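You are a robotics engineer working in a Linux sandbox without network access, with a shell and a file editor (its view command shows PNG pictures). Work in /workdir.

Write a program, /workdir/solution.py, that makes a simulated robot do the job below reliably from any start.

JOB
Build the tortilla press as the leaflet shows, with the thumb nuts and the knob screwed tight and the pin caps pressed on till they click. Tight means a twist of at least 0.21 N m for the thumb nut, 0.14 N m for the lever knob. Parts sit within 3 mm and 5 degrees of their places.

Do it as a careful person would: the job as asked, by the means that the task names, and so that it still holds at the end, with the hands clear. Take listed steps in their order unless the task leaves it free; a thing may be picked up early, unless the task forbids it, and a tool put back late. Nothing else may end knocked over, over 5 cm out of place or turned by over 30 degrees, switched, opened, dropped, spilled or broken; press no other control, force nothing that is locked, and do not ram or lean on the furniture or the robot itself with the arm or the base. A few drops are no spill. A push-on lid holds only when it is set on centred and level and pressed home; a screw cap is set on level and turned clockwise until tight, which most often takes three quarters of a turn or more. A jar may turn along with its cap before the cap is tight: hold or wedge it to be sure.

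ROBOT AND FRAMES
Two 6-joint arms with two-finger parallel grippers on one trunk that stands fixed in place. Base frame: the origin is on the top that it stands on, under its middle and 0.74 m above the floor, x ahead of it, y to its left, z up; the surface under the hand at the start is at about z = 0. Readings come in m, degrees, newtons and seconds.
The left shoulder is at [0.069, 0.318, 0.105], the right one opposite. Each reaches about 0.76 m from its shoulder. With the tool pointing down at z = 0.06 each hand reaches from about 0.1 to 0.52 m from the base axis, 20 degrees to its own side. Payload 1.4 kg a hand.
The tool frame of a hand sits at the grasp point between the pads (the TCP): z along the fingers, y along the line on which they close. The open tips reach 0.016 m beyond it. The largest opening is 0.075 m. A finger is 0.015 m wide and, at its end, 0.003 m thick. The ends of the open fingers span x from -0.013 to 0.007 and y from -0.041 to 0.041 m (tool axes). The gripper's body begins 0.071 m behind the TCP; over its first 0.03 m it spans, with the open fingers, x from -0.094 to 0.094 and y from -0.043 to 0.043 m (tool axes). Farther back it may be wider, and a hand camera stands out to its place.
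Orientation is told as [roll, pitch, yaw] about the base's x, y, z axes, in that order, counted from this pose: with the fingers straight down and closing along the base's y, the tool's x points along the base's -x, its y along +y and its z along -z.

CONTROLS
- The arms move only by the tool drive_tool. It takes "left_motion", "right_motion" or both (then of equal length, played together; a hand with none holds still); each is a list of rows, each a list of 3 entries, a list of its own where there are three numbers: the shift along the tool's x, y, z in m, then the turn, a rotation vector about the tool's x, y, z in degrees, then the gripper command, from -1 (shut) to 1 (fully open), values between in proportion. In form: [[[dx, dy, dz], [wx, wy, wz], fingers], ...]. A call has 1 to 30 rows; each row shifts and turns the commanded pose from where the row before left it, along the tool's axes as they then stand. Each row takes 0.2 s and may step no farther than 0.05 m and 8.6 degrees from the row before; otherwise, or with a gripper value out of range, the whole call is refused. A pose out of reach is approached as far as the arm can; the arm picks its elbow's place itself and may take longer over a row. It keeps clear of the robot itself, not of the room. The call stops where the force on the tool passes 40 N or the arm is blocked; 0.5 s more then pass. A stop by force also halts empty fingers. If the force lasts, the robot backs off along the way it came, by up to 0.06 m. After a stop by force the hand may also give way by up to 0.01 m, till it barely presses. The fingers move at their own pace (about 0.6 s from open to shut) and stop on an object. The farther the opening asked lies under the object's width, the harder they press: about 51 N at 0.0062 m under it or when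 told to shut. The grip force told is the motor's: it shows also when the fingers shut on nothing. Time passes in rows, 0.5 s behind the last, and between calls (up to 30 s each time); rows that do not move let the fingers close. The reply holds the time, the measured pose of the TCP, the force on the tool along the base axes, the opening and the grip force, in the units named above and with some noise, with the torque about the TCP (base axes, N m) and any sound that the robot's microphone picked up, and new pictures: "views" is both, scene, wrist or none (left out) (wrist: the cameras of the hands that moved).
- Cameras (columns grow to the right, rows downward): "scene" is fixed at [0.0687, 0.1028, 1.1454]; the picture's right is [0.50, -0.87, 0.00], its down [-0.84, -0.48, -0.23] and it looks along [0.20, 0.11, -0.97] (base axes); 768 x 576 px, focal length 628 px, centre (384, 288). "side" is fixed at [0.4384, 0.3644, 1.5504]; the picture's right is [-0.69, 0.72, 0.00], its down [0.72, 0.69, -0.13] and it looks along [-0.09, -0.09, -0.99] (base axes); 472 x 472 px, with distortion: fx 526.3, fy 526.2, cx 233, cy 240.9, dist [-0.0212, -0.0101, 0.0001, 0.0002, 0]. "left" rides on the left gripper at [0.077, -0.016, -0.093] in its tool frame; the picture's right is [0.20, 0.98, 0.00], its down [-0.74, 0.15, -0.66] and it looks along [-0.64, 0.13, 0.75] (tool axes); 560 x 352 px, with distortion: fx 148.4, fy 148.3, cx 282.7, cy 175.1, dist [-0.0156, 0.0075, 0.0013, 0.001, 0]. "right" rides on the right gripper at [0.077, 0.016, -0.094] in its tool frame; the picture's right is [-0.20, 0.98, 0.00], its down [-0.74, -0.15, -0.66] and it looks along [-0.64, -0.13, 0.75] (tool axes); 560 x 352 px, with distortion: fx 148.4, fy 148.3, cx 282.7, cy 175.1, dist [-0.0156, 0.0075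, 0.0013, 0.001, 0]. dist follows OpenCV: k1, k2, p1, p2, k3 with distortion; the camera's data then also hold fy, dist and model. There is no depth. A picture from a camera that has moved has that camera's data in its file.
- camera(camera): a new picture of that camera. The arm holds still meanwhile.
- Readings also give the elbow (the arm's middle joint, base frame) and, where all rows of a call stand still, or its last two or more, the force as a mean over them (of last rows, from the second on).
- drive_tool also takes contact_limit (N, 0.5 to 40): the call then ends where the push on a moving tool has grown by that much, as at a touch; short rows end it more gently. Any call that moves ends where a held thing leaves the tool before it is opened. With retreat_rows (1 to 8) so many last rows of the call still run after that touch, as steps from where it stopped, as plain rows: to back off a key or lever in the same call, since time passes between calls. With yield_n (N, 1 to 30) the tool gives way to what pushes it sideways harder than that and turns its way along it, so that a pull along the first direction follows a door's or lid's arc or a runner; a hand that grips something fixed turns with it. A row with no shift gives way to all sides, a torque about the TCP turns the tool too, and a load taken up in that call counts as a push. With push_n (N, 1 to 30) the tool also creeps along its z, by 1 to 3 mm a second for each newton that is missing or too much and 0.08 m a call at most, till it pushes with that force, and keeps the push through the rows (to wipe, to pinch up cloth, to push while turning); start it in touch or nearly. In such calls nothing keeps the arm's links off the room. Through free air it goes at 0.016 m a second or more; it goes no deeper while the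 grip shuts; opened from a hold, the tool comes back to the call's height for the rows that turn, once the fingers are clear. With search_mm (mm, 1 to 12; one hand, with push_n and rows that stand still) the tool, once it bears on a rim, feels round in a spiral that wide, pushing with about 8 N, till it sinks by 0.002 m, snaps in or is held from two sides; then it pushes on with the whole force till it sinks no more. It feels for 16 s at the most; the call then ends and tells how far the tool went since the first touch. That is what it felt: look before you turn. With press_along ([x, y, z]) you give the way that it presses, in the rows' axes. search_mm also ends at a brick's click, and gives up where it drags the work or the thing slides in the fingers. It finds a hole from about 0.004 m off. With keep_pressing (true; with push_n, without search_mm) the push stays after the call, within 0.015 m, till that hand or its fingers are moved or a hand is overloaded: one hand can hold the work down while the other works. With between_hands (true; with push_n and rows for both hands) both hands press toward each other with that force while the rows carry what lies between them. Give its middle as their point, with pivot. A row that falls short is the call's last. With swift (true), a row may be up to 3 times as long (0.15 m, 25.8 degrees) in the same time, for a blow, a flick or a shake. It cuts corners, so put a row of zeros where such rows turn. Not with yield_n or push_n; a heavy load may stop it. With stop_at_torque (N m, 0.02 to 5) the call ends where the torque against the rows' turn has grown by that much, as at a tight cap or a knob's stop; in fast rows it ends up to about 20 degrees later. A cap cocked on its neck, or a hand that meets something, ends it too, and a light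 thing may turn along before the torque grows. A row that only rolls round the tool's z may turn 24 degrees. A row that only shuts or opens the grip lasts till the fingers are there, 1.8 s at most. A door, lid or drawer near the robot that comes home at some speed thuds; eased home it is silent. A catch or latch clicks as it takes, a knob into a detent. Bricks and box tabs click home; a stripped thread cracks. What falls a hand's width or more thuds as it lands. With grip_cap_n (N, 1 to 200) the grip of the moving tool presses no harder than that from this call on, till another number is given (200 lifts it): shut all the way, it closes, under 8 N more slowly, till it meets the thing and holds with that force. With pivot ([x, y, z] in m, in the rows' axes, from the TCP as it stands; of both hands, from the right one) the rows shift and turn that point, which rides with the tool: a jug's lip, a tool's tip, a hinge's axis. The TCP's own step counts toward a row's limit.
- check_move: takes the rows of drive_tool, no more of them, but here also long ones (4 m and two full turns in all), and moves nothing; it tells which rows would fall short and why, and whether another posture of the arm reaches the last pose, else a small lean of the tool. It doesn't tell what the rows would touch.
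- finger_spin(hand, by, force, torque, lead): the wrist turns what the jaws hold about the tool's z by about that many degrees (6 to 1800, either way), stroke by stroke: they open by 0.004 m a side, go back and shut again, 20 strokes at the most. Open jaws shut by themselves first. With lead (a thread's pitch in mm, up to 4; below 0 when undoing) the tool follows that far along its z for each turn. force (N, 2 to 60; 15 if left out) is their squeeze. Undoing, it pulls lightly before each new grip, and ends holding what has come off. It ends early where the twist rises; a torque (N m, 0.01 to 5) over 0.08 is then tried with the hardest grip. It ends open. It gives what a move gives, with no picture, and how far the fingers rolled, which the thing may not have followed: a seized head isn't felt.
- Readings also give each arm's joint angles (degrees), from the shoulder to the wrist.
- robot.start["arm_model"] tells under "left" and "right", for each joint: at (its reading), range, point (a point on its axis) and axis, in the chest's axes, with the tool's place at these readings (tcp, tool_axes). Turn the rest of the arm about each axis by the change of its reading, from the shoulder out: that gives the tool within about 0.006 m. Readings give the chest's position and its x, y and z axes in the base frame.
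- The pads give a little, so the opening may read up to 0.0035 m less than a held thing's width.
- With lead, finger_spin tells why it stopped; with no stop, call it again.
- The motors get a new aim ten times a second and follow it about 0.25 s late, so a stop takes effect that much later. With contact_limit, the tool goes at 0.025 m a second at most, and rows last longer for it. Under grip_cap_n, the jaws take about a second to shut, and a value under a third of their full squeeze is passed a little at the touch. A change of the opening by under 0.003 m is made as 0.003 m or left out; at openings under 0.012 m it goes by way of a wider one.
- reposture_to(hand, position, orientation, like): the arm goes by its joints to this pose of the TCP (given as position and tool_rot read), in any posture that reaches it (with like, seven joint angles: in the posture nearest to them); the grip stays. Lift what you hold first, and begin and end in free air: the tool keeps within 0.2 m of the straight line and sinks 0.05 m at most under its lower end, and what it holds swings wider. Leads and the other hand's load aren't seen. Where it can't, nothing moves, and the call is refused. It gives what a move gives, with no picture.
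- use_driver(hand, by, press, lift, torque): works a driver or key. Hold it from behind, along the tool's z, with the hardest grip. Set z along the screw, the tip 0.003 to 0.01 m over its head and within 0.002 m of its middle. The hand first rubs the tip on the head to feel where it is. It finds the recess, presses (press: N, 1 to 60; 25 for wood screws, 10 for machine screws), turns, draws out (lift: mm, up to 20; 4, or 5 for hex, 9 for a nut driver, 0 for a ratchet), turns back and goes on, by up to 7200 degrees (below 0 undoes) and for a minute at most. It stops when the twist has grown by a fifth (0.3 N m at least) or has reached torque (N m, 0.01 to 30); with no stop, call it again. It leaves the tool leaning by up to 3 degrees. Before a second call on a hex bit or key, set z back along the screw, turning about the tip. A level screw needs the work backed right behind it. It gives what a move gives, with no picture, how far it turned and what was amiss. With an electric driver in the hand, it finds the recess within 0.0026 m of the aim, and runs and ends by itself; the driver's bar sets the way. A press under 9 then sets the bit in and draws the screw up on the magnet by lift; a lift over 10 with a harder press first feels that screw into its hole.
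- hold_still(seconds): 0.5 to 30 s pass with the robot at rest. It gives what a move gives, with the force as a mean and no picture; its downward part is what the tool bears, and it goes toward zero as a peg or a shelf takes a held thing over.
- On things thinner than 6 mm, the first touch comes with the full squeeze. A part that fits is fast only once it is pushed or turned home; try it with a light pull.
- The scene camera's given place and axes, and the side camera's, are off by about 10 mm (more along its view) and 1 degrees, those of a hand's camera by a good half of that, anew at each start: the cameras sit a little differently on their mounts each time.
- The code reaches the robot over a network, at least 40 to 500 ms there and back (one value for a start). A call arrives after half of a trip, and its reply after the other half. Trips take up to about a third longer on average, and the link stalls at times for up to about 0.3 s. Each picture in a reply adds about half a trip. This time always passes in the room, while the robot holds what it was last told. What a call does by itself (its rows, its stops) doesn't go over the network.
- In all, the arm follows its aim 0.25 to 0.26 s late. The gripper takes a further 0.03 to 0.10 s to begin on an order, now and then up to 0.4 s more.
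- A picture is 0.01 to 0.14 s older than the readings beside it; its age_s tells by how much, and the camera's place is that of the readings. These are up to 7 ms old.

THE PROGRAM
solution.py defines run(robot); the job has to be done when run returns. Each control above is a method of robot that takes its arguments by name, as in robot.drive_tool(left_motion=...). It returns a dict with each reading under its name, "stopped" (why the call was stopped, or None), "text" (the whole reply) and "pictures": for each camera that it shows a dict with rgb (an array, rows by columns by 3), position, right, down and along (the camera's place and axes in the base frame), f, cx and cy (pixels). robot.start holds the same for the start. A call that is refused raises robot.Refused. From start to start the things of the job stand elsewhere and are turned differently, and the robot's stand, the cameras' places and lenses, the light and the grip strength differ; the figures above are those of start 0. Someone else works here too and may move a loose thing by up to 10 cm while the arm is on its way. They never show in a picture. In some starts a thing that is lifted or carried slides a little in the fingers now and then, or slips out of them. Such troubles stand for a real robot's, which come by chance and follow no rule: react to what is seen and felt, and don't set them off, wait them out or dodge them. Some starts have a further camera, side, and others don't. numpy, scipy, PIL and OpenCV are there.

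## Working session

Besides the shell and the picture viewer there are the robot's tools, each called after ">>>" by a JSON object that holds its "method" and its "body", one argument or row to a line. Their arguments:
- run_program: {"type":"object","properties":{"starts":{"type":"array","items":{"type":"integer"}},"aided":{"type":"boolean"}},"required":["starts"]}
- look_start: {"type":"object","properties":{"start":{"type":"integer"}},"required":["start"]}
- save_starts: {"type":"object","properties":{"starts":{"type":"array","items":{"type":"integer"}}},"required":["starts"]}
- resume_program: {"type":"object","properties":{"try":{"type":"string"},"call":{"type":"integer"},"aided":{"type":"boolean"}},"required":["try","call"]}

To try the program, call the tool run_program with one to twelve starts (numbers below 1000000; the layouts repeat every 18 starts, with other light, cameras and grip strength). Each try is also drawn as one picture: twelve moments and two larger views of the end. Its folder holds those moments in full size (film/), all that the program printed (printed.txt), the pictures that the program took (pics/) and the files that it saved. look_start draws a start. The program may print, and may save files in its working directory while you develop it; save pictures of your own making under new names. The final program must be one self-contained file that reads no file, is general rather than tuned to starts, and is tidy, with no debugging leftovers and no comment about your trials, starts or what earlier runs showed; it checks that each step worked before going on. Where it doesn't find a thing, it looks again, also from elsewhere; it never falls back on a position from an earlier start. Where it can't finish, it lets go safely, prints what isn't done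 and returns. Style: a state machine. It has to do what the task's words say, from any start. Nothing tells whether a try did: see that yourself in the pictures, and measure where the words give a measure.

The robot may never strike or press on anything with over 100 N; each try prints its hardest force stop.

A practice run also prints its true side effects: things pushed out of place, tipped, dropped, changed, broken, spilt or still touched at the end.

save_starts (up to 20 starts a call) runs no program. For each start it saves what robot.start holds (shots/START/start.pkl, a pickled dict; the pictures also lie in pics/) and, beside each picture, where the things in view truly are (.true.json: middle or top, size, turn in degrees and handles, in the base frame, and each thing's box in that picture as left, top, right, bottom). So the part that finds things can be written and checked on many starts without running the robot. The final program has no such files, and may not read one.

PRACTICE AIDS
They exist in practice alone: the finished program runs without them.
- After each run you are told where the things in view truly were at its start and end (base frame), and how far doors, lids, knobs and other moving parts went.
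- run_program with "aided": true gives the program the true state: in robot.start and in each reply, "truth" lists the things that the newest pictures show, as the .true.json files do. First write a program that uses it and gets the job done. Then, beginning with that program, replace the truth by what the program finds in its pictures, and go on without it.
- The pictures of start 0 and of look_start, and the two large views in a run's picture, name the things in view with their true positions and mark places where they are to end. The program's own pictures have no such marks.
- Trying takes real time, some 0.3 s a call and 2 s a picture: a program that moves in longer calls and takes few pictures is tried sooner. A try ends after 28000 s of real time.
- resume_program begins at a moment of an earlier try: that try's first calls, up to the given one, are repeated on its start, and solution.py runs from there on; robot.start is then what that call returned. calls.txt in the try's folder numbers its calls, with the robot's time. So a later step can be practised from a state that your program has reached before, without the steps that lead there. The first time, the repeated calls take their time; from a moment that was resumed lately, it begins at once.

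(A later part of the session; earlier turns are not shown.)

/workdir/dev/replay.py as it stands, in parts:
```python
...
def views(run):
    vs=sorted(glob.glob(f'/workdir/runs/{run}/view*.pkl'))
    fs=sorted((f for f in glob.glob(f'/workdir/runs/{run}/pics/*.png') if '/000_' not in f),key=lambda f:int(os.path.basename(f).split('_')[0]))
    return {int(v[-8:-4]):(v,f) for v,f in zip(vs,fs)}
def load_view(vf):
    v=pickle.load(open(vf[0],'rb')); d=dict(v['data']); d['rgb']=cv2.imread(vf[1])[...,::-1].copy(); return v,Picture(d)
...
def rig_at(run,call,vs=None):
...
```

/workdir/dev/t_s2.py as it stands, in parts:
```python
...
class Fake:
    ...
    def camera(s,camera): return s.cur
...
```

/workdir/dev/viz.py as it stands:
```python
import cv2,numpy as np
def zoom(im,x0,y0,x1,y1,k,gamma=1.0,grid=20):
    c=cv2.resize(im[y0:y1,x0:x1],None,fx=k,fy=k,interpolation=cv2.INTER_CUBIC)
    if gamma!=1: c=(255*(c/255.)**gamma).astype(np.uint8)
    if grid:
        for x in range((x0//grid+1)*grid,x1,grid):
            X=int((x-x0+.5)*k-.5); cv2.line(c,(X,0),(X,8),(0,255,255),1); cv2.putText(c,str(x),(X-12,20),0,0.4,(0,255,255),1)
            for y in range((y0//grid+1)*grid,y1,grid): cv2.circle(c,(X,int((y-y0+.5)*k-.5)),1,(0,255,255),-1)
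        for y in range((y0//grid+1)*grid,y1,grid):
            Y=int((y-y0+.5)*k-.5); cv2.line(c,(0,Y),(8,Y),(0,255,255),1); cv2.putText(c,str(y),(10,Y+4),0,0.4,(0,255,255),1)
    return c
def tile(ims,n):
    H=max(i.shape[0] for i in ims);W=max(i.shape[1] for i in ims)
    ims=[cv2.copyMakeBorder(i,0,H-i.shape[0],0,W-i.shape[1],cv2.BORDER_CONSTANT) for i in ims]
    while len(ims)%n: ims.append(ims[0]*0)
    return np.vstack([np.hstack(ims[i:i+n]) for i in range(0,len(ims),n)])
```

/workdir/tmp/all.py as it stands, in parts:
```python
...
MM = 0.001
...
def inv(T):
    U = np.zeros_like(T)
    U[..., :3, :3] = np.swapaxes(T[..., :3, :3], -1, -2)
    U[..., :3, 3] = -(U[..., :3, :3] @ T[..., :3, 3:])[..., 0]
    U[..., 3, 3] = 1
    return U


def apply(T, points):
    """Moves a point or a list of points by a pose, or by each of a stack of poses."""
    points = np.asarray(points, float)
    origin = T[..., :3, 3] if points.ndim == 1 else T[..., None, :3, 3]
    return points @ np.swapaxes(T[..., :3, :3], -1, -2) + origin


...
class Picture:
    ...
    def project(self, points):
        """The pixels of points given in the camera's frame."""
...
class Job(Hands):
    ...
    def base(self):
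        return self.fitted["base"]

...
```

```bash
cd /workdir; cat src/s01*.py; cat dev/hook.py dev/x16.py dev/build.sh dev/sum.sh dev/seg.sh dev/replay.py dev/ed.py
```

```text
"""Builds the tortilla press with two arms.

The parts are found in the pictures by fitting edge models of them. One Kalman filter holds the
places of the parts together with the errors of the arms and cameras. A planner picks hands, grips
and paths, and a state machine goes through the leaflet's steps, checking each one.

Lengths are in m and angles in degrees, but the part drawings are in mm and twists hold radians.
"""
import copy
import itertools
from collections import namedtuple
from contextlib import contextmanager, suppress
from functools import cache, cached_property

import cv2
import numpy as np
from scipy.sparse.csgraph import dijkstra
from scipy.spatial import cKDTree
from scipy.spatial.distance import cdist
from scipy.spatial.transform import Rotation

MM = 0.001
DEG = np.pi / 180
X, Y, Z = np.eye(3)


class Trouble(Exception):
    """A step did not go as planned."""


# ---------------------------------------------------------------------------------------------
# Poses
# ---------------------------------------------------------------------------------------------

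def norm(v):
    return np.linalg.norm(v, axis=-1)


def unit(v):
    return v / np.maximum(norm(v), 1e-12)[..., None]


def grid(*axes):
    return np.stack(np.meshgrid(*axes, indexing="ij"), -1).reshape(-1, len(axes))


def pose(R=None, p=(0, 0, 0)):
    T = np.eye(4)
    if R is not None:
        T[:3, :3] = R
    T[:3, 3] = p
    return T


def shift(x=0.0, y=0.0, z=0.0):
    return pose(None, (x, y, z))


def raised(T, height, way=Z):
    """A pose shifted along a way in its parent; each argument may be a stack."""
    shifts = np.asarray(height)[..., None] * way
    change = np.zeros(shifts.shape[:-1] + (4, 4))
    change[..., :3, 3] = shifts
    return T + change


def turn(axis, degrees):
    """Poses turned about axis number 0, 1 or 2; takes one angle or an array of them."""
    a = np.radians(degrees)
    i, j = (axis + 1) % 3, (axis + 2) % 3
    T = np.zeros(np.shape(a) + (4, 4))
    T[..., axis, axis] = T[..., 3, 3] = 1
    T[..., i, i] = T[..., j, j] = np.cos(a)
    T[..., j, i] = np.sin(a)
    T[..., i, j] = -T[..., j, i]
    return T


def inv(T):
    U = np.zeros_like(T)
    U[..., :3, :3] = np.swapaxes(T[..., :3, :3], -1, -2)
    U[..., :3, 3] = -(U[..., :3, :3] @ T[..., :3, 3:])[..., 0]
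    U[..., 3, 3] = 1
    return U


def apply(T, points):
    """Moves a point or a list of points by a pose, or by each of a stack of poses."""
    points = np.asarray(points, float)
    origin = T[..., :3, 3] if points.ndim == 1 else T[..., None, :3, 3]
    return points @ np.swapaxes(T[..., :3, :3], -1, -2) + origin


def twist(d):
    """The pose of a shift and a rotation vector; takes one or a stack."""
    d = np.asarray(d, float)
    if d.ndim == 1:
        return pose(cv2.Rodrigues(d[3:])[0], d[:3])
    T = np.tile(np.eye(4), (len(d), 1, 1))
    T[:, :3, :3] = Rotation.from_rotvec(d[:, 3:]).as_matrix()
    T[:, :3, 3] = d[:, :3]
    return T


def untwist(T):
    return np.r_[T[:3, 3], Rotation.from_matrix(T[:3, :3]).as_rotvec()]


def adjoint(T):
    R, (x, y, z) = T[:3, :3], T[:3, 3]
    A = np.zeros((6, 6))
    A[:3, :3] = A[3:, 3:] = R
    A[:3, 3:] = np.array([[0, -z, y], [z, 0, -x], [-y, x, 0]]) @ R
    return A


def between(A, B, shares):
    """Poses on the straight way from A to B."""
    return A @ twist(np.outer(shares, untwist(inv(A) @ B)))


def apart(A, B):
    """The distance and the angle between two poses."""
    d = untwist(inv(A) @ B)
    return norm(d[:3]), norm(d[3:]) / DEG


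def heading(T):
    return np.degrees(np.arctan2(T[1, 0], T[0, 0]))


def spread(mm, degrees):
    """The covariance of a twist from its deviations, each one number or three."""
    return np.diag(np.r_[np.ones(3) * mm * MM, np.ones(3) * degrees * DEG] ** 2)



# ======================= development hook =======================
import os,sys,pickle,time,glob
np.set_printoptions(precision=2,suppress=True,linewidth=200)
_LOG=open('log.txt','w') if 'runs' in os.getcwd() else sys.stdout
DEV=dict(calls=0,pic=0,last=None,im=None,t=0)
def L(*a):
    print(f"[{DEV['calls']} {DEV['t']:.0f}s]",*a,file=_LOG); _LOG.flush()
def mmdeg(T): d=untwist(T); return np.r_[d[:3]/MM,d[3:]/DEG]
_call=Rig.call
def call(self,control,**kw):
    DEV['calls']+=1
    r=_call(self,control,**kw); DEV['t']=r['t']
    if control!='camera':
        s=control
        for a in self.arms:
            if a.name+'_motion' in kw or kw.get('hand')==a.name:
                s+=f" {a.name[0]} n={len(kw.get(a.name+'_motion',[]))} p={a.hand.pose[:3,3]/MM} lag={(a.as_read(a.q)[:3,3]-a.as_read(a.aim-(a.command(a.q)-a.q))[:3,3])/MM} dq={a.q-a.aim} F={r[a.name+'_wrist_force']} M={r[a.name+'_wrist_torque']} w={a.width/MM:.1f}/{r[a.name+'_finger_force']}"
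                with open('joints.txt','a') as f: print(a.name,len(kw.get(a.name+'_motion',[])),-sum(f[2][2] for f in a.joints.load)/9.81,int(a.aim_known),*a.q,*a.aim,*r[a.name+'_wrist_force'],*r[a.name+'_wrist_torque'],file=f)
        extra=[l for l in r['text'].split('\n') if not l.startswith(('left_','right_','left joints allow','right joints allow','t:','chest','stops so far'))]
        L(s,{k:v for k,v in kw.items() if 'motion' not in k and control!='reposture_to'} or '',r['stopped'] or '',' | '.join(extra)[:300])
    return r
Rig.call=call
_picture=Rig.picture
def picture(self,camera):
    DEV['calls']+=1; r=self.robot.camera(camera=camera); p=Picture(r['pictures'][camera])
    with open(f"view{DEV['calls']:04d}.pkl",'wb') as f: pickle.dump(dict(camera=camera,data={k:v for k,v in r['pictures'][camera].items() if k!='rgb'},truth=r.get('truth'),arms={a.name:(a.q,a.width,a.camera.pose,a.hand.pose,a.held and self.things.index(a.held)) for a in self.arms},things=[(t.kind,t.pose,t.parent is not None) for t in self.things]),f)
    DEV['truth']=r.get('truth')
    for a in self.arms:
        if a.name==camera:
            seat=inv(a.as_read(a.q))@p.stated_pose; d=mmdeg(DEV.setdefault(camera,seat)@inv(seat))
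            L('picture',camera)
    return p
Rig.picture=picture
def _flush():
    if DEV['im'] is not None: cv2.imwrite(DEV['name'],DEV['im'][...,::-1],[cv2.IMWRITE_JPEG_QUALITY,88])
_observe=Rig.observe
_fit_shape=fit_shape
def fit_shape(*a):
    f=_fit_shape(*a); DEV.setdefault('fits',[]).append(f); DEV['args']=a; return f
def observe(self,picture,viewer,thing,*a,**k):
    before=inv(viewer.pose)@thing.pose; t0=time.process_time(); DEV['fits']=[]
    fit=_observe(self,picture,viewer,thing,*a,**k); raw=fit or DEV['fits'][0]; _,shape,_,_,hidden=DEV['args']
    T=inv(viewer.pose)@thing.pose
    if DEV['last'] is not picture:
        DEV['last']=picture; DEV['im']=cv2.resize(picture.rgb,None,fx=2,fy=2,interpolation=cv2.INTER_CUBIC); DEV['name']=f"ov{DEV['calls']:04d}_{picture.size[0]}.jpg"
    U=T if fit or not raw else before@twist(raw.offset)
    i,_=picture.outline(shape,U,hidden,gap=2)
    for u in picture.project(apply(U,shape.rounded(i,inv(U)[:3,3]))): cv2.circle(DEV['im'],(int((u[0]*2+.5)*8),int((u[1]*2+.5)*8)),5,(0,255,0) if fit else (255,0,255),-1,cv2.LINE_AA,3)
    _flush()
    P=self.belief.relation(viewer,thing)[2]
    L('   see',thing.kind,('OK' if fit is DEV['fits'][0] else 'MOVED') if fit else 'NO',' '.join(f'{r.score:.2f}/{r.size:.0f}' if r else '-' for r in DEV['fits']),'d',mmdeg(inv(before)@U).round(1),'sd',np.sqrt(np.diag(P))/np.r_[[MM]*3,[DEG]*3],f'{time.process_time()-t0:.2f}s')
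    return fit
Rig.observe=observe
def _aided_things(rig,leaflet=None):
    for t in rig.robot.start['truth']:
        k,T=truth_pose(t)
        if k!='leaflet': add_thing(rig,k,T)
    if leaflet: add_thing(rig,'leaflet',shift(*leaflet[:2])@turn(2,leaflet[2])@shift(-0.0965)@turn(1,27),8)
def add_thing(rig,k,T,mm=2):
    th=Thing(rig.belief,k,T,spread(0.01,0.01)); th.blur(th.looseness((mm,mm,0.15),(0.05,0.05,mm*0.6))); rig.things.append(th); return th
def truth_report(rig,*kinds):
    for t in rig.reply.get('truth',[]):
        k,T=truth_pose(t)
        if k in kinds: L('TRUTH',{a:b for a,b in t.items() if a not in('box',)})
class _P(pickle.Pickler):
    def persistent_id(self,o):
        if o is DEV.get('robot'): return 'robot'
        if isinstance(o,type) and globals().get(o.__name__) is o and o.__module__==__name__: return 'class:'+o.__name__
        return None
class _U(pickle.Unpickler):
    def persistent_load(self,i): return DEV['robot'] if i=='robot' else globals()[i[6:]]
def checkpoint(obj,rig,tag=''):
    rig.call('hold_still',seconds=0.5); DEV['robot']=rig.robot; keep=rig.reply; rig.reply={k:v for k,v in keep.items() if k!='pictures'}
    with open(f"cp{DEV['calls']:04d}_{DEV['t']:.2f}.pkl",'wb') as f: _P(f).dump((DEV['calls'],obj))
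    rig.reply=keep; L('CHECKPOINT',tag)
def restore(robot):
    if robot.start['t']<0.5: return None
    DEV['robot']=robot; start=os.getcwd().split('_')[-1]
    files=sorted(f for f in glob.glob(f"/workdir/runs/*_{start}/cp*.pkl") if abs(float(f.split('_')[-1][:-4])-robot.start['t'])<0.011)
    DEV['calls'],obj=_U(open(files[-1],'rb')).load(); [setattr(a.joints,'load',[]) for a in obj.arms if not isinstance(a.joints.load,list)]; L('restored',files[-1]); return obj
_drive=Rig.drive
def drive(self,plans,**o):
    q0={a:(a.q.copy(),a.aim.copy()) for a in plans}
    st=_drive(self,plans,**o)
    if st and 'torque' not in st:
        for a,p in plans.items():
            L('PLAN from',q0[a][0].round(1),'now',a.q.round(1)); [L('  row',i+1,x[0].round(1),(a.as_read(x[0])[:3,3]/MM).round(0)) for i,x in enumerate(p[:30])]
    return st
Rig.drive=drive
_forget=Finder.forget
def forget(self,t): L('FORGET',t.kind,t.centre/MM); _forget(self,t)
Finder.forget=forget
_scan=Finder.scan
def scan(self,*a,**k):
    before=list(self.missing); t0=time.process_time(); _scan(self,*a,**k)
    L('SCAN found',[(t.kind,(t.centre[:2]/MM).round().tolist()) for t in self.things if t in before],'missing',[t.kind for t in self.missing],f'{time.process_time()-t0:.1f}s')
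Finder.scan=scan

_permits=Rig.permits
def permits(self,arm,qs):
    DEV['calls']+=1; r=self.robot.check_move(**{arm.name+'_motion':rows_for(arm,[(q,arm.opening) for q in qs])}); L('ASK',arm.name,qs[-1].round(),r['text'][:120]); return 'fall short' not in r['text']
Rig.permits=permits
# whole job with checkpoints at each tick_off / survey end
STOP_AFTER=int(os.environ.get('X',99))
def _wrap(name):
    f=getattr(Job,name)
    def g(self):
        L('STATE',name,self.step.name); t0=time.process_time()
        try: r=f(self)
        except Trouble as e: L('TROUBLE',e); raise
        if name=='choose': m=self.move; L('MOVE',m.arm.name,round(m.cost,2),'relay' if m.is_relay else '',m.thing.centre/MM,'way',m.way,'grip',mmdeg(m.grip).round(0),f'{time.process_time()-t0:.1f}s')
        if name in('tick_off','survey') or (name=='fit' and self.step.kind in SCREWED): checkpoint(self,self,f'{name} done={self.done}')
        if name=='tick_off' and self.done>=LAST: return None
        return r
    setattr(Job,name,g)
for _n in 'survey tick_off choose fetch set_down fit tighten press review recover finish give_up'.split(): _wrap(_n)
_watch=Finder.watch
def watch(self,arm,*a):
    t0=time.process_time(); r=_watch(self,arm,*a); L('WATCH',arm.name,r,(inv(self.base.pose)@arm.camera.pose)[:3,3]/MM,f'{time.process_time()-t0:.1f}s'); return r
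Finder.watch=watch
def run(robot):
    job=restore(robot)
    if job is None: job=Job(robot); state=job.survey
    else:
        if type(job) is Hands:
            job.__class__=Job; job.fitted={'base':job.loose('base')[0]}; job.done=job.attempts=job.snaps=0
            for t in job.things:
                if t.kind=='cap':
                    if t.pose[1,1]<0: t.rebase(TWICE[1])
                    t.proof=5
        for a in job.arms:
            if not hasattr(a,'lens'): a.lens=job.picture(a.name)
        state=job.next_step
    try: job.run(state)
    except Exception:
        import traceback; traceback.print_exc(file=_LOG); _LOG.flush(); raise
#!/bin/bash
# usage: build.sh [dev files...]  -> solution.py = src + hook + dev files ; no args = final
cd /workdir
cat src/s*.py > solution.py
if [ $# -gt 0 ]; then cat dev/truth.py dev/hook.py >> solution.py; for f in "$@"; do cat dev/$f >> solution.py; done; fi
python -m py_compile solution.py && wc -l solution.py
#!/bin/bash
# sum.sh RUN [start] : one-screen digest of a run's logs
for d in /workdir/runs/$1_start${2:-*}; do echo "== $d $(tail -1 $d/log.txt | cut -d' ' -f1,2)"
grep -a "STATE \(tick\|recover\|press\|give\|fini\)\|MOVE \|SHORT\|LEFT\|TROUBLE\|STROKE\|FORGET\|Error\|stopped in\|out of reach\|heard\|thud" $d/log.txt | python3 -c "
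import sys,re
o=''
for l in sys.stdin:
    c=l.split()[0][1:]; b=l.split('] ',1)[-1].strip(); w=b.split()
    if w[0]=='MOVE': o+=f' {c}:{w[1][0].upper()}{w[2]}'+('~' if 'relay' in b else '')
    elif w[0]=='SHORT': o+=f' s{float(w[1]):.1f}/{float(w[3]):.1f}'
    elif w[0]=='LEFT': o+=f' L{float(w[2]):.1f}'+('' if w[1]=='True' else '?')
    elif w[0]=='STROKE': o+='' if w[3]=='None' else f' T{w[2]}'
    elif b.startswith('STATE tick'): o+=' ['+b[15:]+']\n'*0
    elif w[0]=='STATE': o+=' '+w[1].upper()
    elif w[0] in('TROUBLE','FORGET'): o+=f'\n  {c} {b[:110]}\n   '
    elif 'torque' in b and 'stopped in' in b: pass
    elif 'heard' in b: o+=' ('+re.search(r'heard: [^|]*',b)[0][7:].strip()+')'
    else: o+=f'\n  {c} '+(re.search(r'(stopped in|(left|right) hand out of reach).*',b) or re.search('.*',b))[0][:150].replace('approached as far as the arm can','')+'\n   '
print(o.replace('\n   \n','\n'))"
done
#!/bin/bash
# seg.sh RUN START from to [width] : log lines of calls from..to
awk -v a=$3 -v b=$4 '{c=substr($1,2)+0; if(c>=a&&c<=b) print}' /workdir/runs/$1_start$2/log.txt | grep -av "picture\|  row \|PLAN from" | sed "s/ M=[^]]*]//; s/'size': [^]]*], //; s/ head pan.*//; s/ [0-9]*s\]/]/; s/drive_tool //; s/  */ /g; s/\[ /[/g; s/'//g" | cut -c1-${5:-170}
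from t_s2 import *
def views(run):
    vs=sorted(glob.glob(f'/workdir/runs/{run}/view*.pkl'))
    fs=sorted((f for f in glob.glob(f'/workdir/runs/{run}/pics/*.png') if '/000_' not in f),key=lambda f:int(os.path.basename(f).split('_')[0]))
    return {int(v[-8:-4]):(v,f) for v,f in zip(vs,fs)}
def load_view(vf):
    v=pickle.load(open(vf[0],'rb')); d=dict(v['data']); d['rgb']=cv2.imread(vf[1])[...,::-1].copy(); return v,Picture(d)
def load_cp(run,call):
    class U(pickle.Unpickler):
        def persistent_load(s,i): return Fake(None) if i=='robot' else globals()[i[6:]]
    f=[f for f in sorted(glob.glob(f'/workdir/runs/{run}/cp*.pkl')) if int(os.path.basename(f)[2:6])<=call][-1]
    return U(open(f,'rb')).load()[1]
def rig_at(run,call,vs=None):
    "the last checkpoint before a view, with arms and things set as they were at that view"
    vs=vs or views(run); call=max(c for c in vs if c<=call); v,p=load_view(vs[call]); job=load_cp(run,call)
    pool=job.things+job.missing; job.things=[]
    for k,T,fitted in v['things']:
        t=min((t for t in pool if t.kind==k),key=lambda t:norm(t.pose[:3,3]-T[:3,3])); pool.remove(t); job.things.append(t); t.want=T
    job.missing=pool
    for a in job.arms:
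        q,a.width,C,H,held=v['arms'][a.name]; a.joints.move_to(q); a.aim=q; a.opening=a.width; a.hand.local=inv(a.tool.pose)@H; a.camera.local=inv(H)@C
        a.held=None if held is None else job.things[held]
        if a.held: a.held.parent=a.hand
    for t in sorted(job.things,key=lambda t:t.parent is not None): t.local=t.want if t.parent is None else inv(t.parent.pose)@t.want
    return job,v,p
def sub(f,a,b,n=1):
    f='/workdir/src/'+[x for x in __import__('os').listdir('/workdir/src') if x.startswith(f)][0] if not f.startswith('/') else f
    s=open(f).read(); assert s.count(a)>=1,(f,a); assert n==0 or s.count(a)==1,('many',f,a); open(f,'w').write(s.replace(a,b))
```

```bash
cd /workdir; ls runs/035_start42 | grep -v "^ov\|^view\|^cp" ; cat runs/035_start42/printed.txt | tail -30; cat dev/truth.py; ls runs/035_start42/film | head -20
```

```text
calls.txt
film
film.png
joints.txt
log.txt
pics
printed.txt
solution.py
lever bracket: the fork slipped out of the fingers
lever bracket: done
hinge bracket: done
thumb nut 1: done
thumb nut 2: done
thumb nut 3: done
thumb nut 4: done
plate: done
hinge pin: done
hinge cap: done
wear pad: done
lever: done
lever pin: done
lever cap: done
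knob: done
The tortilla press is built.
TRUTH_KINDS={'press base':('base',90),'hinge bracket':('hinge',90),'lever bracket':('fork',90),'pressing plate':('plate',90),'press lever':('lever',90),'wear pad':('pad',0),'thumb nut':('nut',0),'lever knob':('knob',0),'pin cap':('cap',29),'pivot pin':('pin',-34),'pin rest':('rest',90),'tortilla press leaflet':('leaflet',90)}
def truth_pose(t):
    key,dy=TRUTH_KINDS[t['name']]; c=np.array(t['centre'],float); R=turn(2,t['yaw']+dy)
    if key=='leaflet': return key,shift(c[0],c[1])@R@shift(-0.078)@turn(1,30)
    p=c-R[:3,:3]@SHAPES[key].middle; p[2]={'pin':0.0112,'cap':0.0111}.get(key,0)
    return key,pose(R[:3,:3],p)
00_0s.png
01_71s.png
02_117s.png
03_233s.png
04_434s.png
05_654s.png
06_801s.png
07_1058s.png
08_1333s.png
09_1651s.png
10_1750s.png
11_1969s.png
```

```bash
cd /workdir/dev; export OMP_NUM_THREADS=1; python - <<'E'
from replay import *
vs=views('035_start42'); c=max(vs); v,p=load_view(vs[c]); print(c,v['camera'])
for t in v['truth']: print({k:x for k,x in t.items() if k!='box'})
E
head -c 1500 t_s2.py; echo; cat lib.py | head -40
```

```text
808 right
{'name': 'press base', 'centre': [0.364, -0.044, 0.021], 'size': [0.19, 0.29, 0.041], 'yaw': -90.0, 'tilt': 0, 'foot_top_z': [0.0, 0.041]}
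{'name': 'hinge bracket', 'centre': [0.482, -0.045, 0.051], 'size': [0.168, 0.036, 0.049], 'yaw': 91.0, 'tilt': 0, 'foot_top_z': [0.026, 0.075]}
{'name': 'lever bracket', 'centre': [0.246, -0.045, 0.072], 'size': [0.146, 0.036, 0.091], 'yaw': 90.0, 'tilt': 0, 'foot_top_z': [0.026, 0.117]}
{'name': 'pressing plate', 'centre': [0.385, -0.046, 0.057], 'size': [0.18, 0.222, 0.062], 'yaw': -90.0, 'tilt': 0, 'foot_top_z': [0.026, 0.088]}
{'name': 'pivot pin', 'centre': [0.483, -0.042, 0.061], 'size': [0.022, 0.022, 0.07], 'yaw': 1.0, 'tilt': 90, 'foot_top_z': [0.048, 0.075]}
{'name': 'wear pad', 'centre': [0.354, -0.047, 0.085], 'size': [0.08, 0.028, 0.017], 'yaw': 0.0, 'tilt': 0, 'foot_top_z': [0.076, 0.093]}
{'name': 'press lever', 'centre': [0.356, -0.048, 0.11], 'size': [0.028, 0.247, 0.033], 'yaw': -91.0, 'tilt': 0, 'foot_top_z': [0.093, 0.126]}
{'name': 'pivot pin', 'centre': [0.246, -0.041, 0.103], 'size': [0.022, 0.022, 0.07], 'yaw': 0.0, 'tilt': 90, 'foot_top_z': [0.088, 0.119]}
{'name': 'thumb nut', 'centre': [0.246, -0.102, 0.037], 'size': [0.028, 0.028, 0.015], 'yaw': -92.0, 'tilt': 0, 'foot_top_z': [0.03, 0.045]}
{'name': 'thumb nut', 'centre': [0.482, 0.024, 0.037], 'size': [0.028, 0.028, 0.015], 'yaw': -29.0, 'tilt': 0, 'foot_top_z': [0.03, 0.045]}
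{'name': 'thumb nut', 'centre': [0.246, 0.012, 0.037], 'size': [0.028, 0.028, 0.015], 'yaw': 153.0, 'tilt': 0, 'foot_top_z': [0.03, 0.045]}
{'name': 'thumb nut', 'centre': [0.482, -0.112, 0.037], 'size': [0.028, 0.028, 0.015], 'yaw': -157.0, 'tilt': 0, 'foot_top_z': [0.03, 0.045]}
{'name': 'pin cap', 'centre': [0.483, -0.073, 0.061], 'size': [0.022, 0.022, 0.018], 'yaw': -179.0, 'tilt': 90, 'foot_top_z': [0.05, 0.072]}
{'name': 'pin cap', 'centre': [0.246, -0.073, 0.103], 'size': [0.022, 0.022, 0.018], 'yaw': 180.0, 'tilt': 90, 'foot_top_z': [0.088, 0.118]}
{'name': 'lever knob', 'centre': [0.462, -0.05, 0.132], 'size': [0.036, 0.036, 0.034], 'yaw': 21.0, 'tilt': 0, 'foot_top_z': [0.115, 0.149]}
{'name': 'tortilla press leaflet', 'centre': [0.644, -0.029, 0.133], 'size': [0.42, 0.193, 0.265], 'yaw': -90.0, 'tilt': 0, 'foot_top_z': [0.0, 0.265]}
from lib import *
class Fake:
    def __init__(s,st): s.start=st
    def camera(s,camera): return s.cur
    def check_move(s,**k): s.asked=getattr(s,'asked',0)+1; return {'text':'ok'}
def report(rig,truth,tag,t0,verbose=True):
    out=[]; used=set()
    b=[t for t in rig.things if t.kind=='base']; tb=[t for k,t in truth if k=='base'][0]
    for t in rig.things:
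        if t.kind=='leaflet': out.append(f"leaflet@{((t.centre-tb[:3,3])/MM).round()[:2].astype(int).tolist()},{heading(t.pose):.0f},{np.degrees(np.arctan2(t.pose[0,2],t.pose[2,2])):.0f}"); continue
        d,i=min((norm(apply(T,t.shape.middle)-t.centre) if k==t.kind else 9,i) for i,(k,T) in enumerate(truth))
        per=180 if t.kind in('hinge','fork','pad','rest') else 360
        e=(heading(t.pose)-heading(truth[i][1])+per/2)%per-per/2 if t.kind not in('nut','knob') else 0
        if d>0.045 or i in used: out.append(f'FALSE {t.kind}@{(t.centre[:2]/MM).round()}')
        elif abs(e)>12 or (verbose and t.kind in TWO_ENDED): out.append(f"{t.kind}:{e:.0f}/p{t.proof:.0f}")
        used.add(i)
    print(tag,f'{time.time()-t0:.0f}s','missing',' '.join(t.kind for t in rig.missing),'|',*out,'walls',(rig.walls/MM).round().astype(int).tolist(),'base y',round(tb[1,3]/MM),flush=True)
def see(rig,c,r):
    rig.robot.cur=r
    if c in SIDES: a=rig.arms[c=='right']; p=rig.wrist_picture(a); v=a.camera
    else: p=rig.picture(c); v=rig.fixed_cameras[c]
    rig.scan(p,v); return p,v
def draw(rig,p,v,k=1):
    im=cv2.resize(p.rgb[...,:
import os,pickle,json,sys,time,glob
os.environ['OMP_NUM_THREADS']='1'
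exec(compile(''.join(open(f).read() for f in sorted(glob.glob('/workdir/src/s*.py'))),'/workdir/tmp/all.py','exec'))
open('/workdir/tmp/all.py','w').write(''.join(open(f).read() for f in sorted(glob.glob('/workdir/src/s*.py'))))
from viz import *
np.set_printoptions(precision=4,suppress=True,linewidth=170)
exec(open('/workdir/dev/truth.py').read())
def load_start(s): return pickle.load(open(f'/workdir/shots/{s}/start.pkl','rb'))
def load_truth(s):
    T={}
    for f in sorted(glob.glob(f'/workdir/shots/{s}/pics/*.true.json')):
        for t in json.load(open(f))['things']: T[t['name'],tuple(t['centre'])]=t
    return [truth_pose(t) for t in T.values()]
```

```bash
cd /workdir; dev/sum.sh 035 39; dev/sum.sh 035 40 | head -8; grep -a "STATE\|WORK\|SHORT\|LEFT" runs/035_start39/log.txt | head -60 | cut -c1-150; cat dev/t_res.py
```

```text
== /workdir/runs/035_start39 numpy.linalg.LinAlgError: Singular
 42:L0.69 s-1.1/3.3 L4.7
  84 TROUBLE the fork is not in its place
    RECOVER [lever bracket 86:L0.34 s0.6/1.8 L1.7 [hinge bracket 123:L0.12 s3.9/5.2
  aise raise LinAlgError("Singular matrix")
  umpy.linalg.LinAlgError: numpy.linalg.LinAlgError: Singular matrix
   
== /workdir/runs/035_start40 [902 2459s]
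 40:L0.55 s-0.3/4.0 s-0.3/2.4 L2.3 [lever bracket 111:L3.64 s-0.1/1.1 L1.2 [hinge bracket 139:R0.04 s0.3/1.5 L1.2 T2216 T2218 L0.6? [thumb nut 1 238:L0.0 s-0.3/1.2 L1.2? T2239 T2241 L0.2? [thumb nut 2 322:L0.6
  325 FORGET cap [304.44 -75.51  11.17]
    327:L0.6 s0.0/0.2 L0.5 T2173 T2176 L0.1 [thumb nut 3 396:R0.16 s-0.7/0.4 L0.4 T2138 T2145 L0.2 [thumb nut 4 477:L0.99 s-0.1/0.7 L0.6 [plate 512:L0.64 s-0.1/1.2 L1.5 [hinge pin 566:R4.73 s0.3/1.8 (snap) L0.6 [hinge cap 606:R0.32 s0.6/0.7 L0.5 [wear pad 642:R1.28~ 659:R1.01 s0.3/0.5 L0.5 [lever 688:L1.91
  691 FORGET pin [484.47 249.8   11.2 ]
    697:L1.9
  699 FORGET pin [483.66 250.28  11.29]
    710:L2.06
[0 0s] STATE survey lever bracket
[41 88s] STATE choose lever bracket
[42 88s] STATE fetch lever bracket
[53 113s] STATE fit lever bracket
[62 136s] WORK 14.0 force 0.0 taps 10 [-0.65  0.29 13.92  0.1   0.39 -0.06]
[63 139s] WORK 14.5 force 0 taps 10 [-0.95 -0.53 14.08  0.46  1.08 -0.61]
[65 144s] WORK 14.3 force 0.0 taps 9 [-0.76  0.62 13.84  0.48  0.53 -0.07]
[67 150s] WORK 13.9 force 0.0 taps 8 [-0.31 -0.06 13.7   0.24  0.43 -0.35]
[69 156s] WORK 14.0 force 0.0 taps 7 [-1.64 -0.32 13.76  0.24  0.74 -0.38]
[71 161s] WORK 14.4 force 0.0 taps 6 [-0.55  0.41 14.    0.42  0.44 -0.39]
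[73 166s] WORK 14.0 force 0.0 taps 5 [-0.79  0.31 13.68  0.31  0.53 -0.09]
[75 172s] WORK 14.4 force 0.0 taps 4 [-1.33  0.7  13.93  0.46  0.65 -0.25]
[77 177s] WORK 13.8 force 0.0 taps 3 [-0.29  1.46 13.4   0.42  0.47 -0.31]
[79 183s] WORK 4.6 force 0.0 taps 2 [-1.15 -0.3   4.56 -0.04  0.04  0.36]
[80 186s] WORK -1.1 force 0 taps 2 [-1.05 -0.19 -1.17 -0.05  0.02 -0.03]
[81 186s] SHORT -1.1225356959568542 OFF 3.3221036091668292 [ 2.64  0.91 -0.87 -0.07  0.06  0.45]
[84 190s] LEFT True 4.703041828927458 [-4.11 -1.11 -1.22  0.03 -0.09  0.31]
[84 190s] STATE recover lever bracket
[84 190s] STATE review lever bracket
[84 190s] STATE tick_off lever bracket
[85 192s] STATE choose hinge bracket
[86 192s] STATE fetch hinge bracket
[95 210s] STATE fit hinge bracket
[113 263s] WORK 15.1 force 0.0 taps 10 [ 1.3   1.12 15.    0.04 -0.68 -0.05]
[114 266s] WORK 15.0 force 0 taps 10 [ 1.32  1.2  14.55  0.36 -1.15 -0.26]
[116 272s] WORK 6.9 force 0.0 taps 9 [-0.33 -0.53  6.78  0.09  0.04  0.17]
[117 274s] WORK 0.6 force 0 taps 9 [-0.52 -0.46  0.55  0.01 -0.16  0.24]
[118 274s] SHORT 0.5552089299075583 OFF 1.7802302102876462 [-0.91  0.78  0.29  0.05 -0.46 -0.57]
[121 278s] LEFT True 1.7208092817031873 [-0.59  0.8   0.1   0.11 -0.71 -0.79]
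[121 278s] STATE review hinge bracket
[121 278s] STATE tick_off hinge bracket
[122 280s] STATE choose thumb nut 1
[123 280s] STATE fetch thumb nut 1
[135 308s] STATE fit thumb nut 1
[145 336s] WORK 3.8 force 0.0 taps 10 [-0.42 -0.4   3.8  -0.19  0.11 -0.33]
[146 338s] WORK 3.6 force 0 taps 10 [-0.75 -0.18  3.65 -0.34  0.36 -0.44]
[148 344s] WORK 3.6 force 0.0 taps 9 [-0.43 -0.88  3.6  -0.39  0.21 -0.15]
[150 350s] WORK 3.7 force 0.0 taps 8 [-0.82 -0.84  3.75 -0.32  0.36 -0.31]
[152 355s] WORK 3.9 force 0.0 taps 7 [-0.56 -0.96  3.93 -0.34  0.58 -0.18]
[154 360s] WORK 3.8 force 0.0 taps 6 [ 0.42 -0.25  3.77 -0.51  0.23 -0.27]
[156 366s] WORK 3.9 force 0.0 taps 5 [-0.78 -1.01  3.93 -0.34  0.45 -0.37]
[158 371s] WORK 3.9 force 0.0 taps 4 [-0.6  -1.13  3.86 -0.49  0.37 -0.05]
[160 377s] WORK 3.6 force 0.0 taps 3 [-1.45 -0.49  3.59 -0.35  0.56 -0.35]
[162 382s] WORK 4.0 force 0.0 taps 2 [-0.27 -1.07  3.99 -0.24  0.28 -0.14]
[164 388s] WORK 4.2 force 0.0 taps 1 [-0.34 -0.77  4.19 -0.45  0.27 -0.02]
[166 393s] WORK 3.9 force 0.0 taps 0 [-1.   -0.78  3.86 -0.48  0.47 -0.25]
[167 393s] SHORT 3.857122793681598 OFF 5.183811969103821 [ 0.89 -3.32  3.88 -0.73  0.52 -0.12]
from replay import *
def resid(p,shape,U,hidden):
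    chosen,w=p.outline(shape,U,hidden); pts=apply(U,shape.rounded(chosen,inv(U)[:3,3])); px=p.project(pts); n=p.across(pts,shape.tangents[chosen]@U[:3,:3].T)
    m,q=match_edges(*p.edge_peaks(px,n,shape.kinds[chosen]==LINE,3),np.zeros(len(px)),1.5); return px,n,m,q
if __name__=='__main__':
    run,call=sys.argv[1],int(sys.argv[2]); job,v,p=rig_at(run,call); a=job.arms[v['camera']=='right']; print({k:x for k,x in v['data'].items() if k in('f','fy','cx','cy','dist')})
    base=job.fitted['base']; fork=next(t for t in job.things if t.kind=='fork'); seat=LEAFLET[0].seat
    T=inv(a.camera.pose)@base.pose; sh=Shape().join(base.shape,np.eye(4)).join(fork.shape,seat).done(); h=job.screen(a.camera,[base,fork])
    f=refine(p,sh,T,spread(5,2),h,np.zeros(6)); U=T@twist(f.offset); print('compound',f.score,f.offset/np.r_[[MM]*3,[DEG]*3])
    fb=refine(p,base.shape,U,spread(5,2),job.screen(a.camera,[base]),np.zeros(6)); ff=refine(p,fork.shape,U@seat,spread(5,2),job.screen(a.camera,[fork,base]),np.zeros(6))
    for x in fb,ff: print(round(x.score,2),(x.offset/np.r_[[MM]*3,[DEG]*3]).round(2),(np.sqrt(np.diag(np.linalg.inv(x.information)))/np.r_[[MM]*3,[DEG]*3]).round(2))
    px,n,m,q=resid(p,sh,U,h); k=5; im=cv2.resize(p.rgb[...,::-1],None,fx=k,fy=k,interpolation=cv2.INTER_CUBIC)
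    for u,nn,mm,qq in zip(px,n,m,q):
        c=(u+.5)*k; cv2.circle(im,tuple(c.astype(int)),1,(0,255,0),-1)
        if qq>0.15: cv2.line(im,tuple(c.astype(int)),tuple((c+nn*mm*k*4).astype(int)),(255,255,255),1)
    lo,hi=((px.min(0)-8).clip(0)*k).astype(int),((px.max(0)+8)*k).astype(int); cv2.imwrite('/workdir/tmp/a.png',im[lo[1]:hi[1],lo[0]:hi[0]])
```

```bash
cd /workdir; dev/seg.sh 035 39 53 62 210; dev/seg.sh 035 39 80 84 210; cd dev; export OMP_NUM_THREADS=1; python t_res.py 035_start39 84
```

```text
[53] see fork OK 0.34/505 0.34/504 0.33/505 d [-0.2 -0.1 0.2 -0.1 -0.1 0.2] sd [0.49 0.23 0.4 0.17 0.55 0.3 ] 0.18s
[53] STATE fit lever bracket
[54] l n=15 p=[233.59 144.03 122.82] lag=[0.29 -1.82 -0.88] dq=[-0.06 1.11 0.27 1.25 -0.66 0.08] F=[1.2, -2.7, -2.2] w=37.4/51.3 
[55] see base OK 0.39/540 0.40/533 0.40/535 d [2.8 1.2 -0.4 0. 0. 0. ] sd [0.29 0.3 0.36 0.14 0.13 0.14] 0.15s
[55] see fork MOVED 0.28/467 0.46/511 0.47/503 d [-0.2 0.1 -3.7 0.1 0. 0.1] sd [0.54 0.21 0.47 0.16 0.63 0.26] 0.16s
[56] l n=14 p=[235.94 146.39 127.25] lag=[1. -0.43 0.07] dq=[0.26 0.35 0.68 0.95 -0.61 0.22] F=[0.4, -0.6, -3.4] w=37.4/50.5 
[57] l n=14 p=[235.98 146.76 127.58] lag=[0.48 -0.57 0.35] dq=[0.23 0.46 0.55 0.95 -0.62 0.27] F=[0.3, -0.3, -2.2] w=37.4/51.0 
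[58] l n=14 p=[234.58 147.9 126.3 ] lag=[-0.89 0.77 -1. ] dq=[0.31 0.29 0.83 0.97 -0.77 0.28] F=[0.6, -0.3, -3.1] w=37.4/50.6 
[59] see base OK 0.37/539 0.37/531 0.38/527 d [0.3 0.5 -0.3 0. 0. 0.1] sd [0.26 0.28 0.32 0.14 0.12 0.12] 0.15s
[59] see fork OK 0.44/509 0.44/508 0.44/513 d [0. -0. -0. -0. 0. 0.1] sd [0.4 0.17 0.35 0.12 0.46 0.2 ] 0.16s
[60] l n=14 p=[235.67 146.61 127.72] lag=[0.23 -0.37 0.47] dq=[0.26 0.32 0.7 0.94 -0.72 0.33] F=[-0.7, -1.2, -0.8] w=37.4/51.1 
[61] see base OK 0.36/531 0.37/542 0.36/534 d [0. 0.3 -0.2 0. 0. 0.1] sd [0.23 0.25 0.28 0.13 0.11 0.11] 0.19s
[61] see fork OK 0.44/509 0.44/508 0.44/506 d [-0. -0. -0. -0. -0. 0.] sd [0.33 0.15 0.3 0.1 0.38 0.17] 0.16s
[62] l n=10 p=[235.43 146.51 120.25] lag=[0.25 -0.31 4.55] dq=[0.04 0.08 -0.05 1.63 -0.42 0.25] F=[0.1, -0.2, 1.2] w=37.4/50.9 
[62] WORK 14.0 force 0.0 taps 10 [-0.65 0.29 13.92 0.1 0.39 -0.06]
[80] l n=10 p=[233.47 145.59 105.17] lag=[1.4 0.42 0.87] dq=[0.6 0.42 0.48 0.94 -0.79 0.62] F=[-0.6, -0.4, -0.7] w=37.4/50.8 
[80] WORK -1.1 force 0 taps 2 [-1.05 -0.19 -1.17 -0.05 0.02 -0.03]
[81] see base OK 0.32/602 0.33/592 0.34/619 d [0.7 0.3 -0.4 -0. 0. 0.1] sd [0.29 0.31 0.33 0.13 0.12 0.13] 0.16s
[81] see fork OK 0.39/552 0.38/505 0.39/239 d [0.1 -0. 0. -0. 0. 0. ] sd [0.3 0.14 0.26 0.09 0.33 0.15] 0.14s
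[81] SHORT -1.1225356959568542 OFF 3.3221036091668292 [2.64 0.91 -0.87 -0.07 0.06 0.45]
[81] TRUTH {name: lever bracket, centre: [0.232, 0.151, 0.072], yaw: -87.0, tilt: 0, foot_top_z: [0.026, 0.117]}
[82] l n=4 p=[233.82 146.16 105.34] lag=[0.6 1.4 -0.6] dq=[0.6 -0.05 0.03 -0.17 -0.36 0.42] F=[-0.4, -1.4, 0.3] w=45.5/0.0 
[83] l n=6 p=[234.91 146.52 138.53] lag=[0.91 0.29 -1.79] dq=[0.44 0.19 0.15 -0.46 -0.32 0.43] F=[-0.5, 0.6, -2.4] w=45.5/0.1 
[84] see base OK 0.41/1066 0.41/1069 0.41/1066 d [-0.6 -0.6 -0.3 -0. 0.1 -0.1] sd [0.26 0.29 0.31 0.1 0.12 0.11] 0.29s
[84] see fork OK 0.40/507 d [-1.6 -0.2 -0.3 -0. 0. -0.2] sd [0.41 0.25 0.45 0.17 0.46 0.23] 0.03s
[84] LEFT True 4.703041828927458 [-4.11 -1.11 -1.22 0.03 -0.09 0.31]
[84] TRUTH {name: press base, centre: [0.35, 0.158, 0.021], yaw: -87.0, tilt: 0, foot_top_z: [0.0, 0.041]}
[84] TRUTH {name: lever bracket, centre: [0.232, 0.151, 0.072], yaw: -87.0, tilt: 0, foot_top_z: [0.026, 0.117]}
[84] TROUBLE the fork is not in its place
[84] STATE recover lever bracket
[84] STATE review lever bracket
[84] STATE tick_off lever bracket
{'f': 148.4, 'cx': 282.7, 'cy': 175.1, 'fy': 148.3, 'dist': array([-0.0156,  0.0075,  0.0013,  0.001 ,  0.    ])}
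compound 0.37486785920609933 [-0.6664 -0.8421 -0.413   0.2446  0.132  -0.0459]
0.41 [-0.05  0.   -0.18 -0.    0.17 -0.06] [0.32 0.26 0.4  0.35 0.19 0.18]
0.49 [-2.72 -0.53 -0.84 -0.29  0.37  0.28] [0.45 0.2  0.49 0.16 0.6  0.27]
```

View /workdir/tmp/a.png

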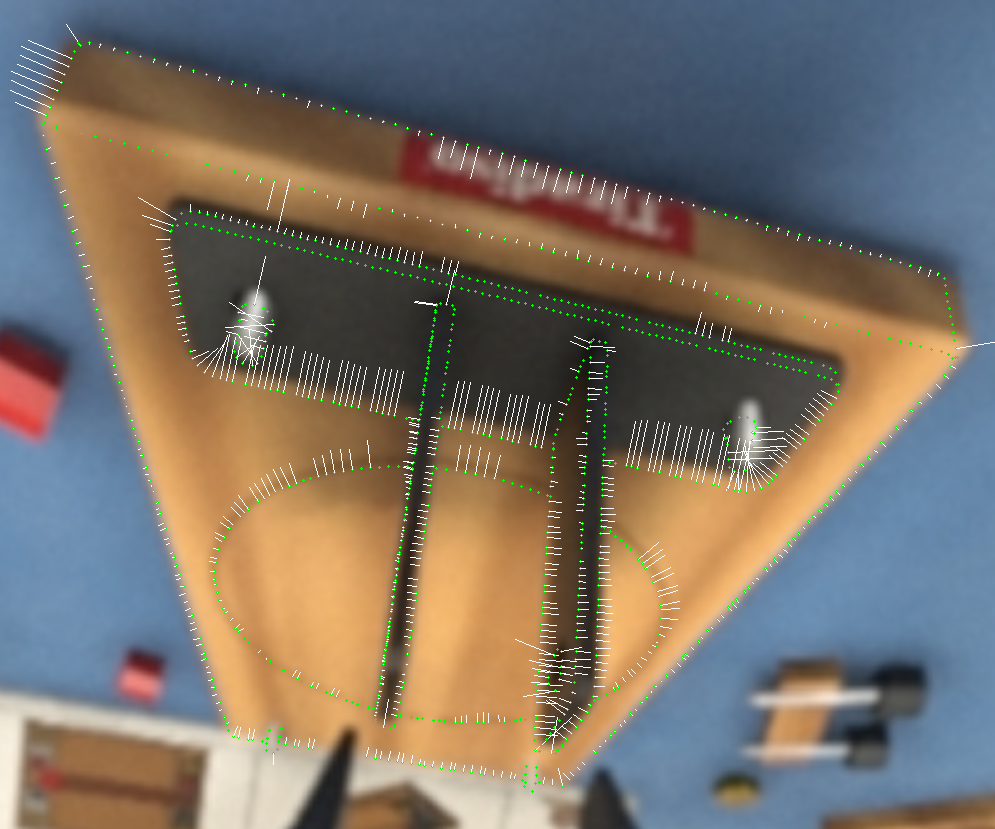

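```bash
cd /workdir; for s in 36 37 38 40 41 42 43 44; do echo $s $(grep -a "LEFT" runs/035_start$s/log.txt | head -1 | cut -c1-110); done; cd dev; export OMP_NUM_THREADS=1; cat > t_crop2.py <<'E'
from replay import *
def crop(run,call,pt,half=(30,22),k=8):
    job,v,p=rig_at(run,call); a=job.arms[v['camera']=='right']; base=job.fitted['base']
    u=p.project(apply(inv(a.camera.pose)@base.pose,np.array(pt)*MM)).round().astype(int)
    im=cv2.copyMakeBorder(p.rgb,60,60,60,60,cv2.BORDER_CONSTANT)[u[1]+60-half[1]:u[1]+60+half[1],u[0]+60-half[0]:u[0]+60+half[0],::-1]
    return cv2.resize(im,None,fx=k,fy=k,interpolation=cv2.INTER_CUBIC)
if __name__=='__main__':
    rows=[]
    for spec in sys.argv[1:]:
        s,c=spec.split(':'); rows.append(np.hstack([crop('035_start'+s,int(c),pt,k=5,half=(36,26)) for pt in ((-145,90,13),(-145,0,13),(-145,-90,13))]))
    cv2.imwrite('/workdir/tmp/a.png',np.vstack(rows))
E
```

```text
36 [68 129s] LEFT True 1.201500431571674 [ 0.39 -0.68 -0.86 0.07 -0.14 -0.07]
37 [103 204s] LEFT True 1.3150813046609624 [-0.79 0.78 -0.66 0.12 0.11 0.08]
38 [71 155s] LEFT True 0.7058643260779025 [ 0.2 0.26 -0.56 0.04 -0.03 0.07]
40 [109 259s] LEFT True 2.299388005538415 [ 1.83 0.34 -0.3 0.09 0.17 -0.44]
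41 [61 148s] LEFT True 0.5951633951921796 [-0.48 0.2 0.06 0.06 0.2 -0.08]
42 [88 193s] LEFT True 1.4675653772522872 [ 1.15 0.24 0.15 0.07 0.02 -0.28]
43 [64 136s] LEFT True 0.8217989905857738 [-0.49 -0.5 -0.25 -0.08 0.21 -0.15]
44 [97 196s] LEFT True 1.0125177893299382 [-0.74 -0.39 0.19 0.03 0.04 -0.18]
```

```bash
cd /workdir/dev; export OMP_NUM_THREADS=1; python t_crop2.py 39:84 36:68 41:61
```

```text
(no output)
```

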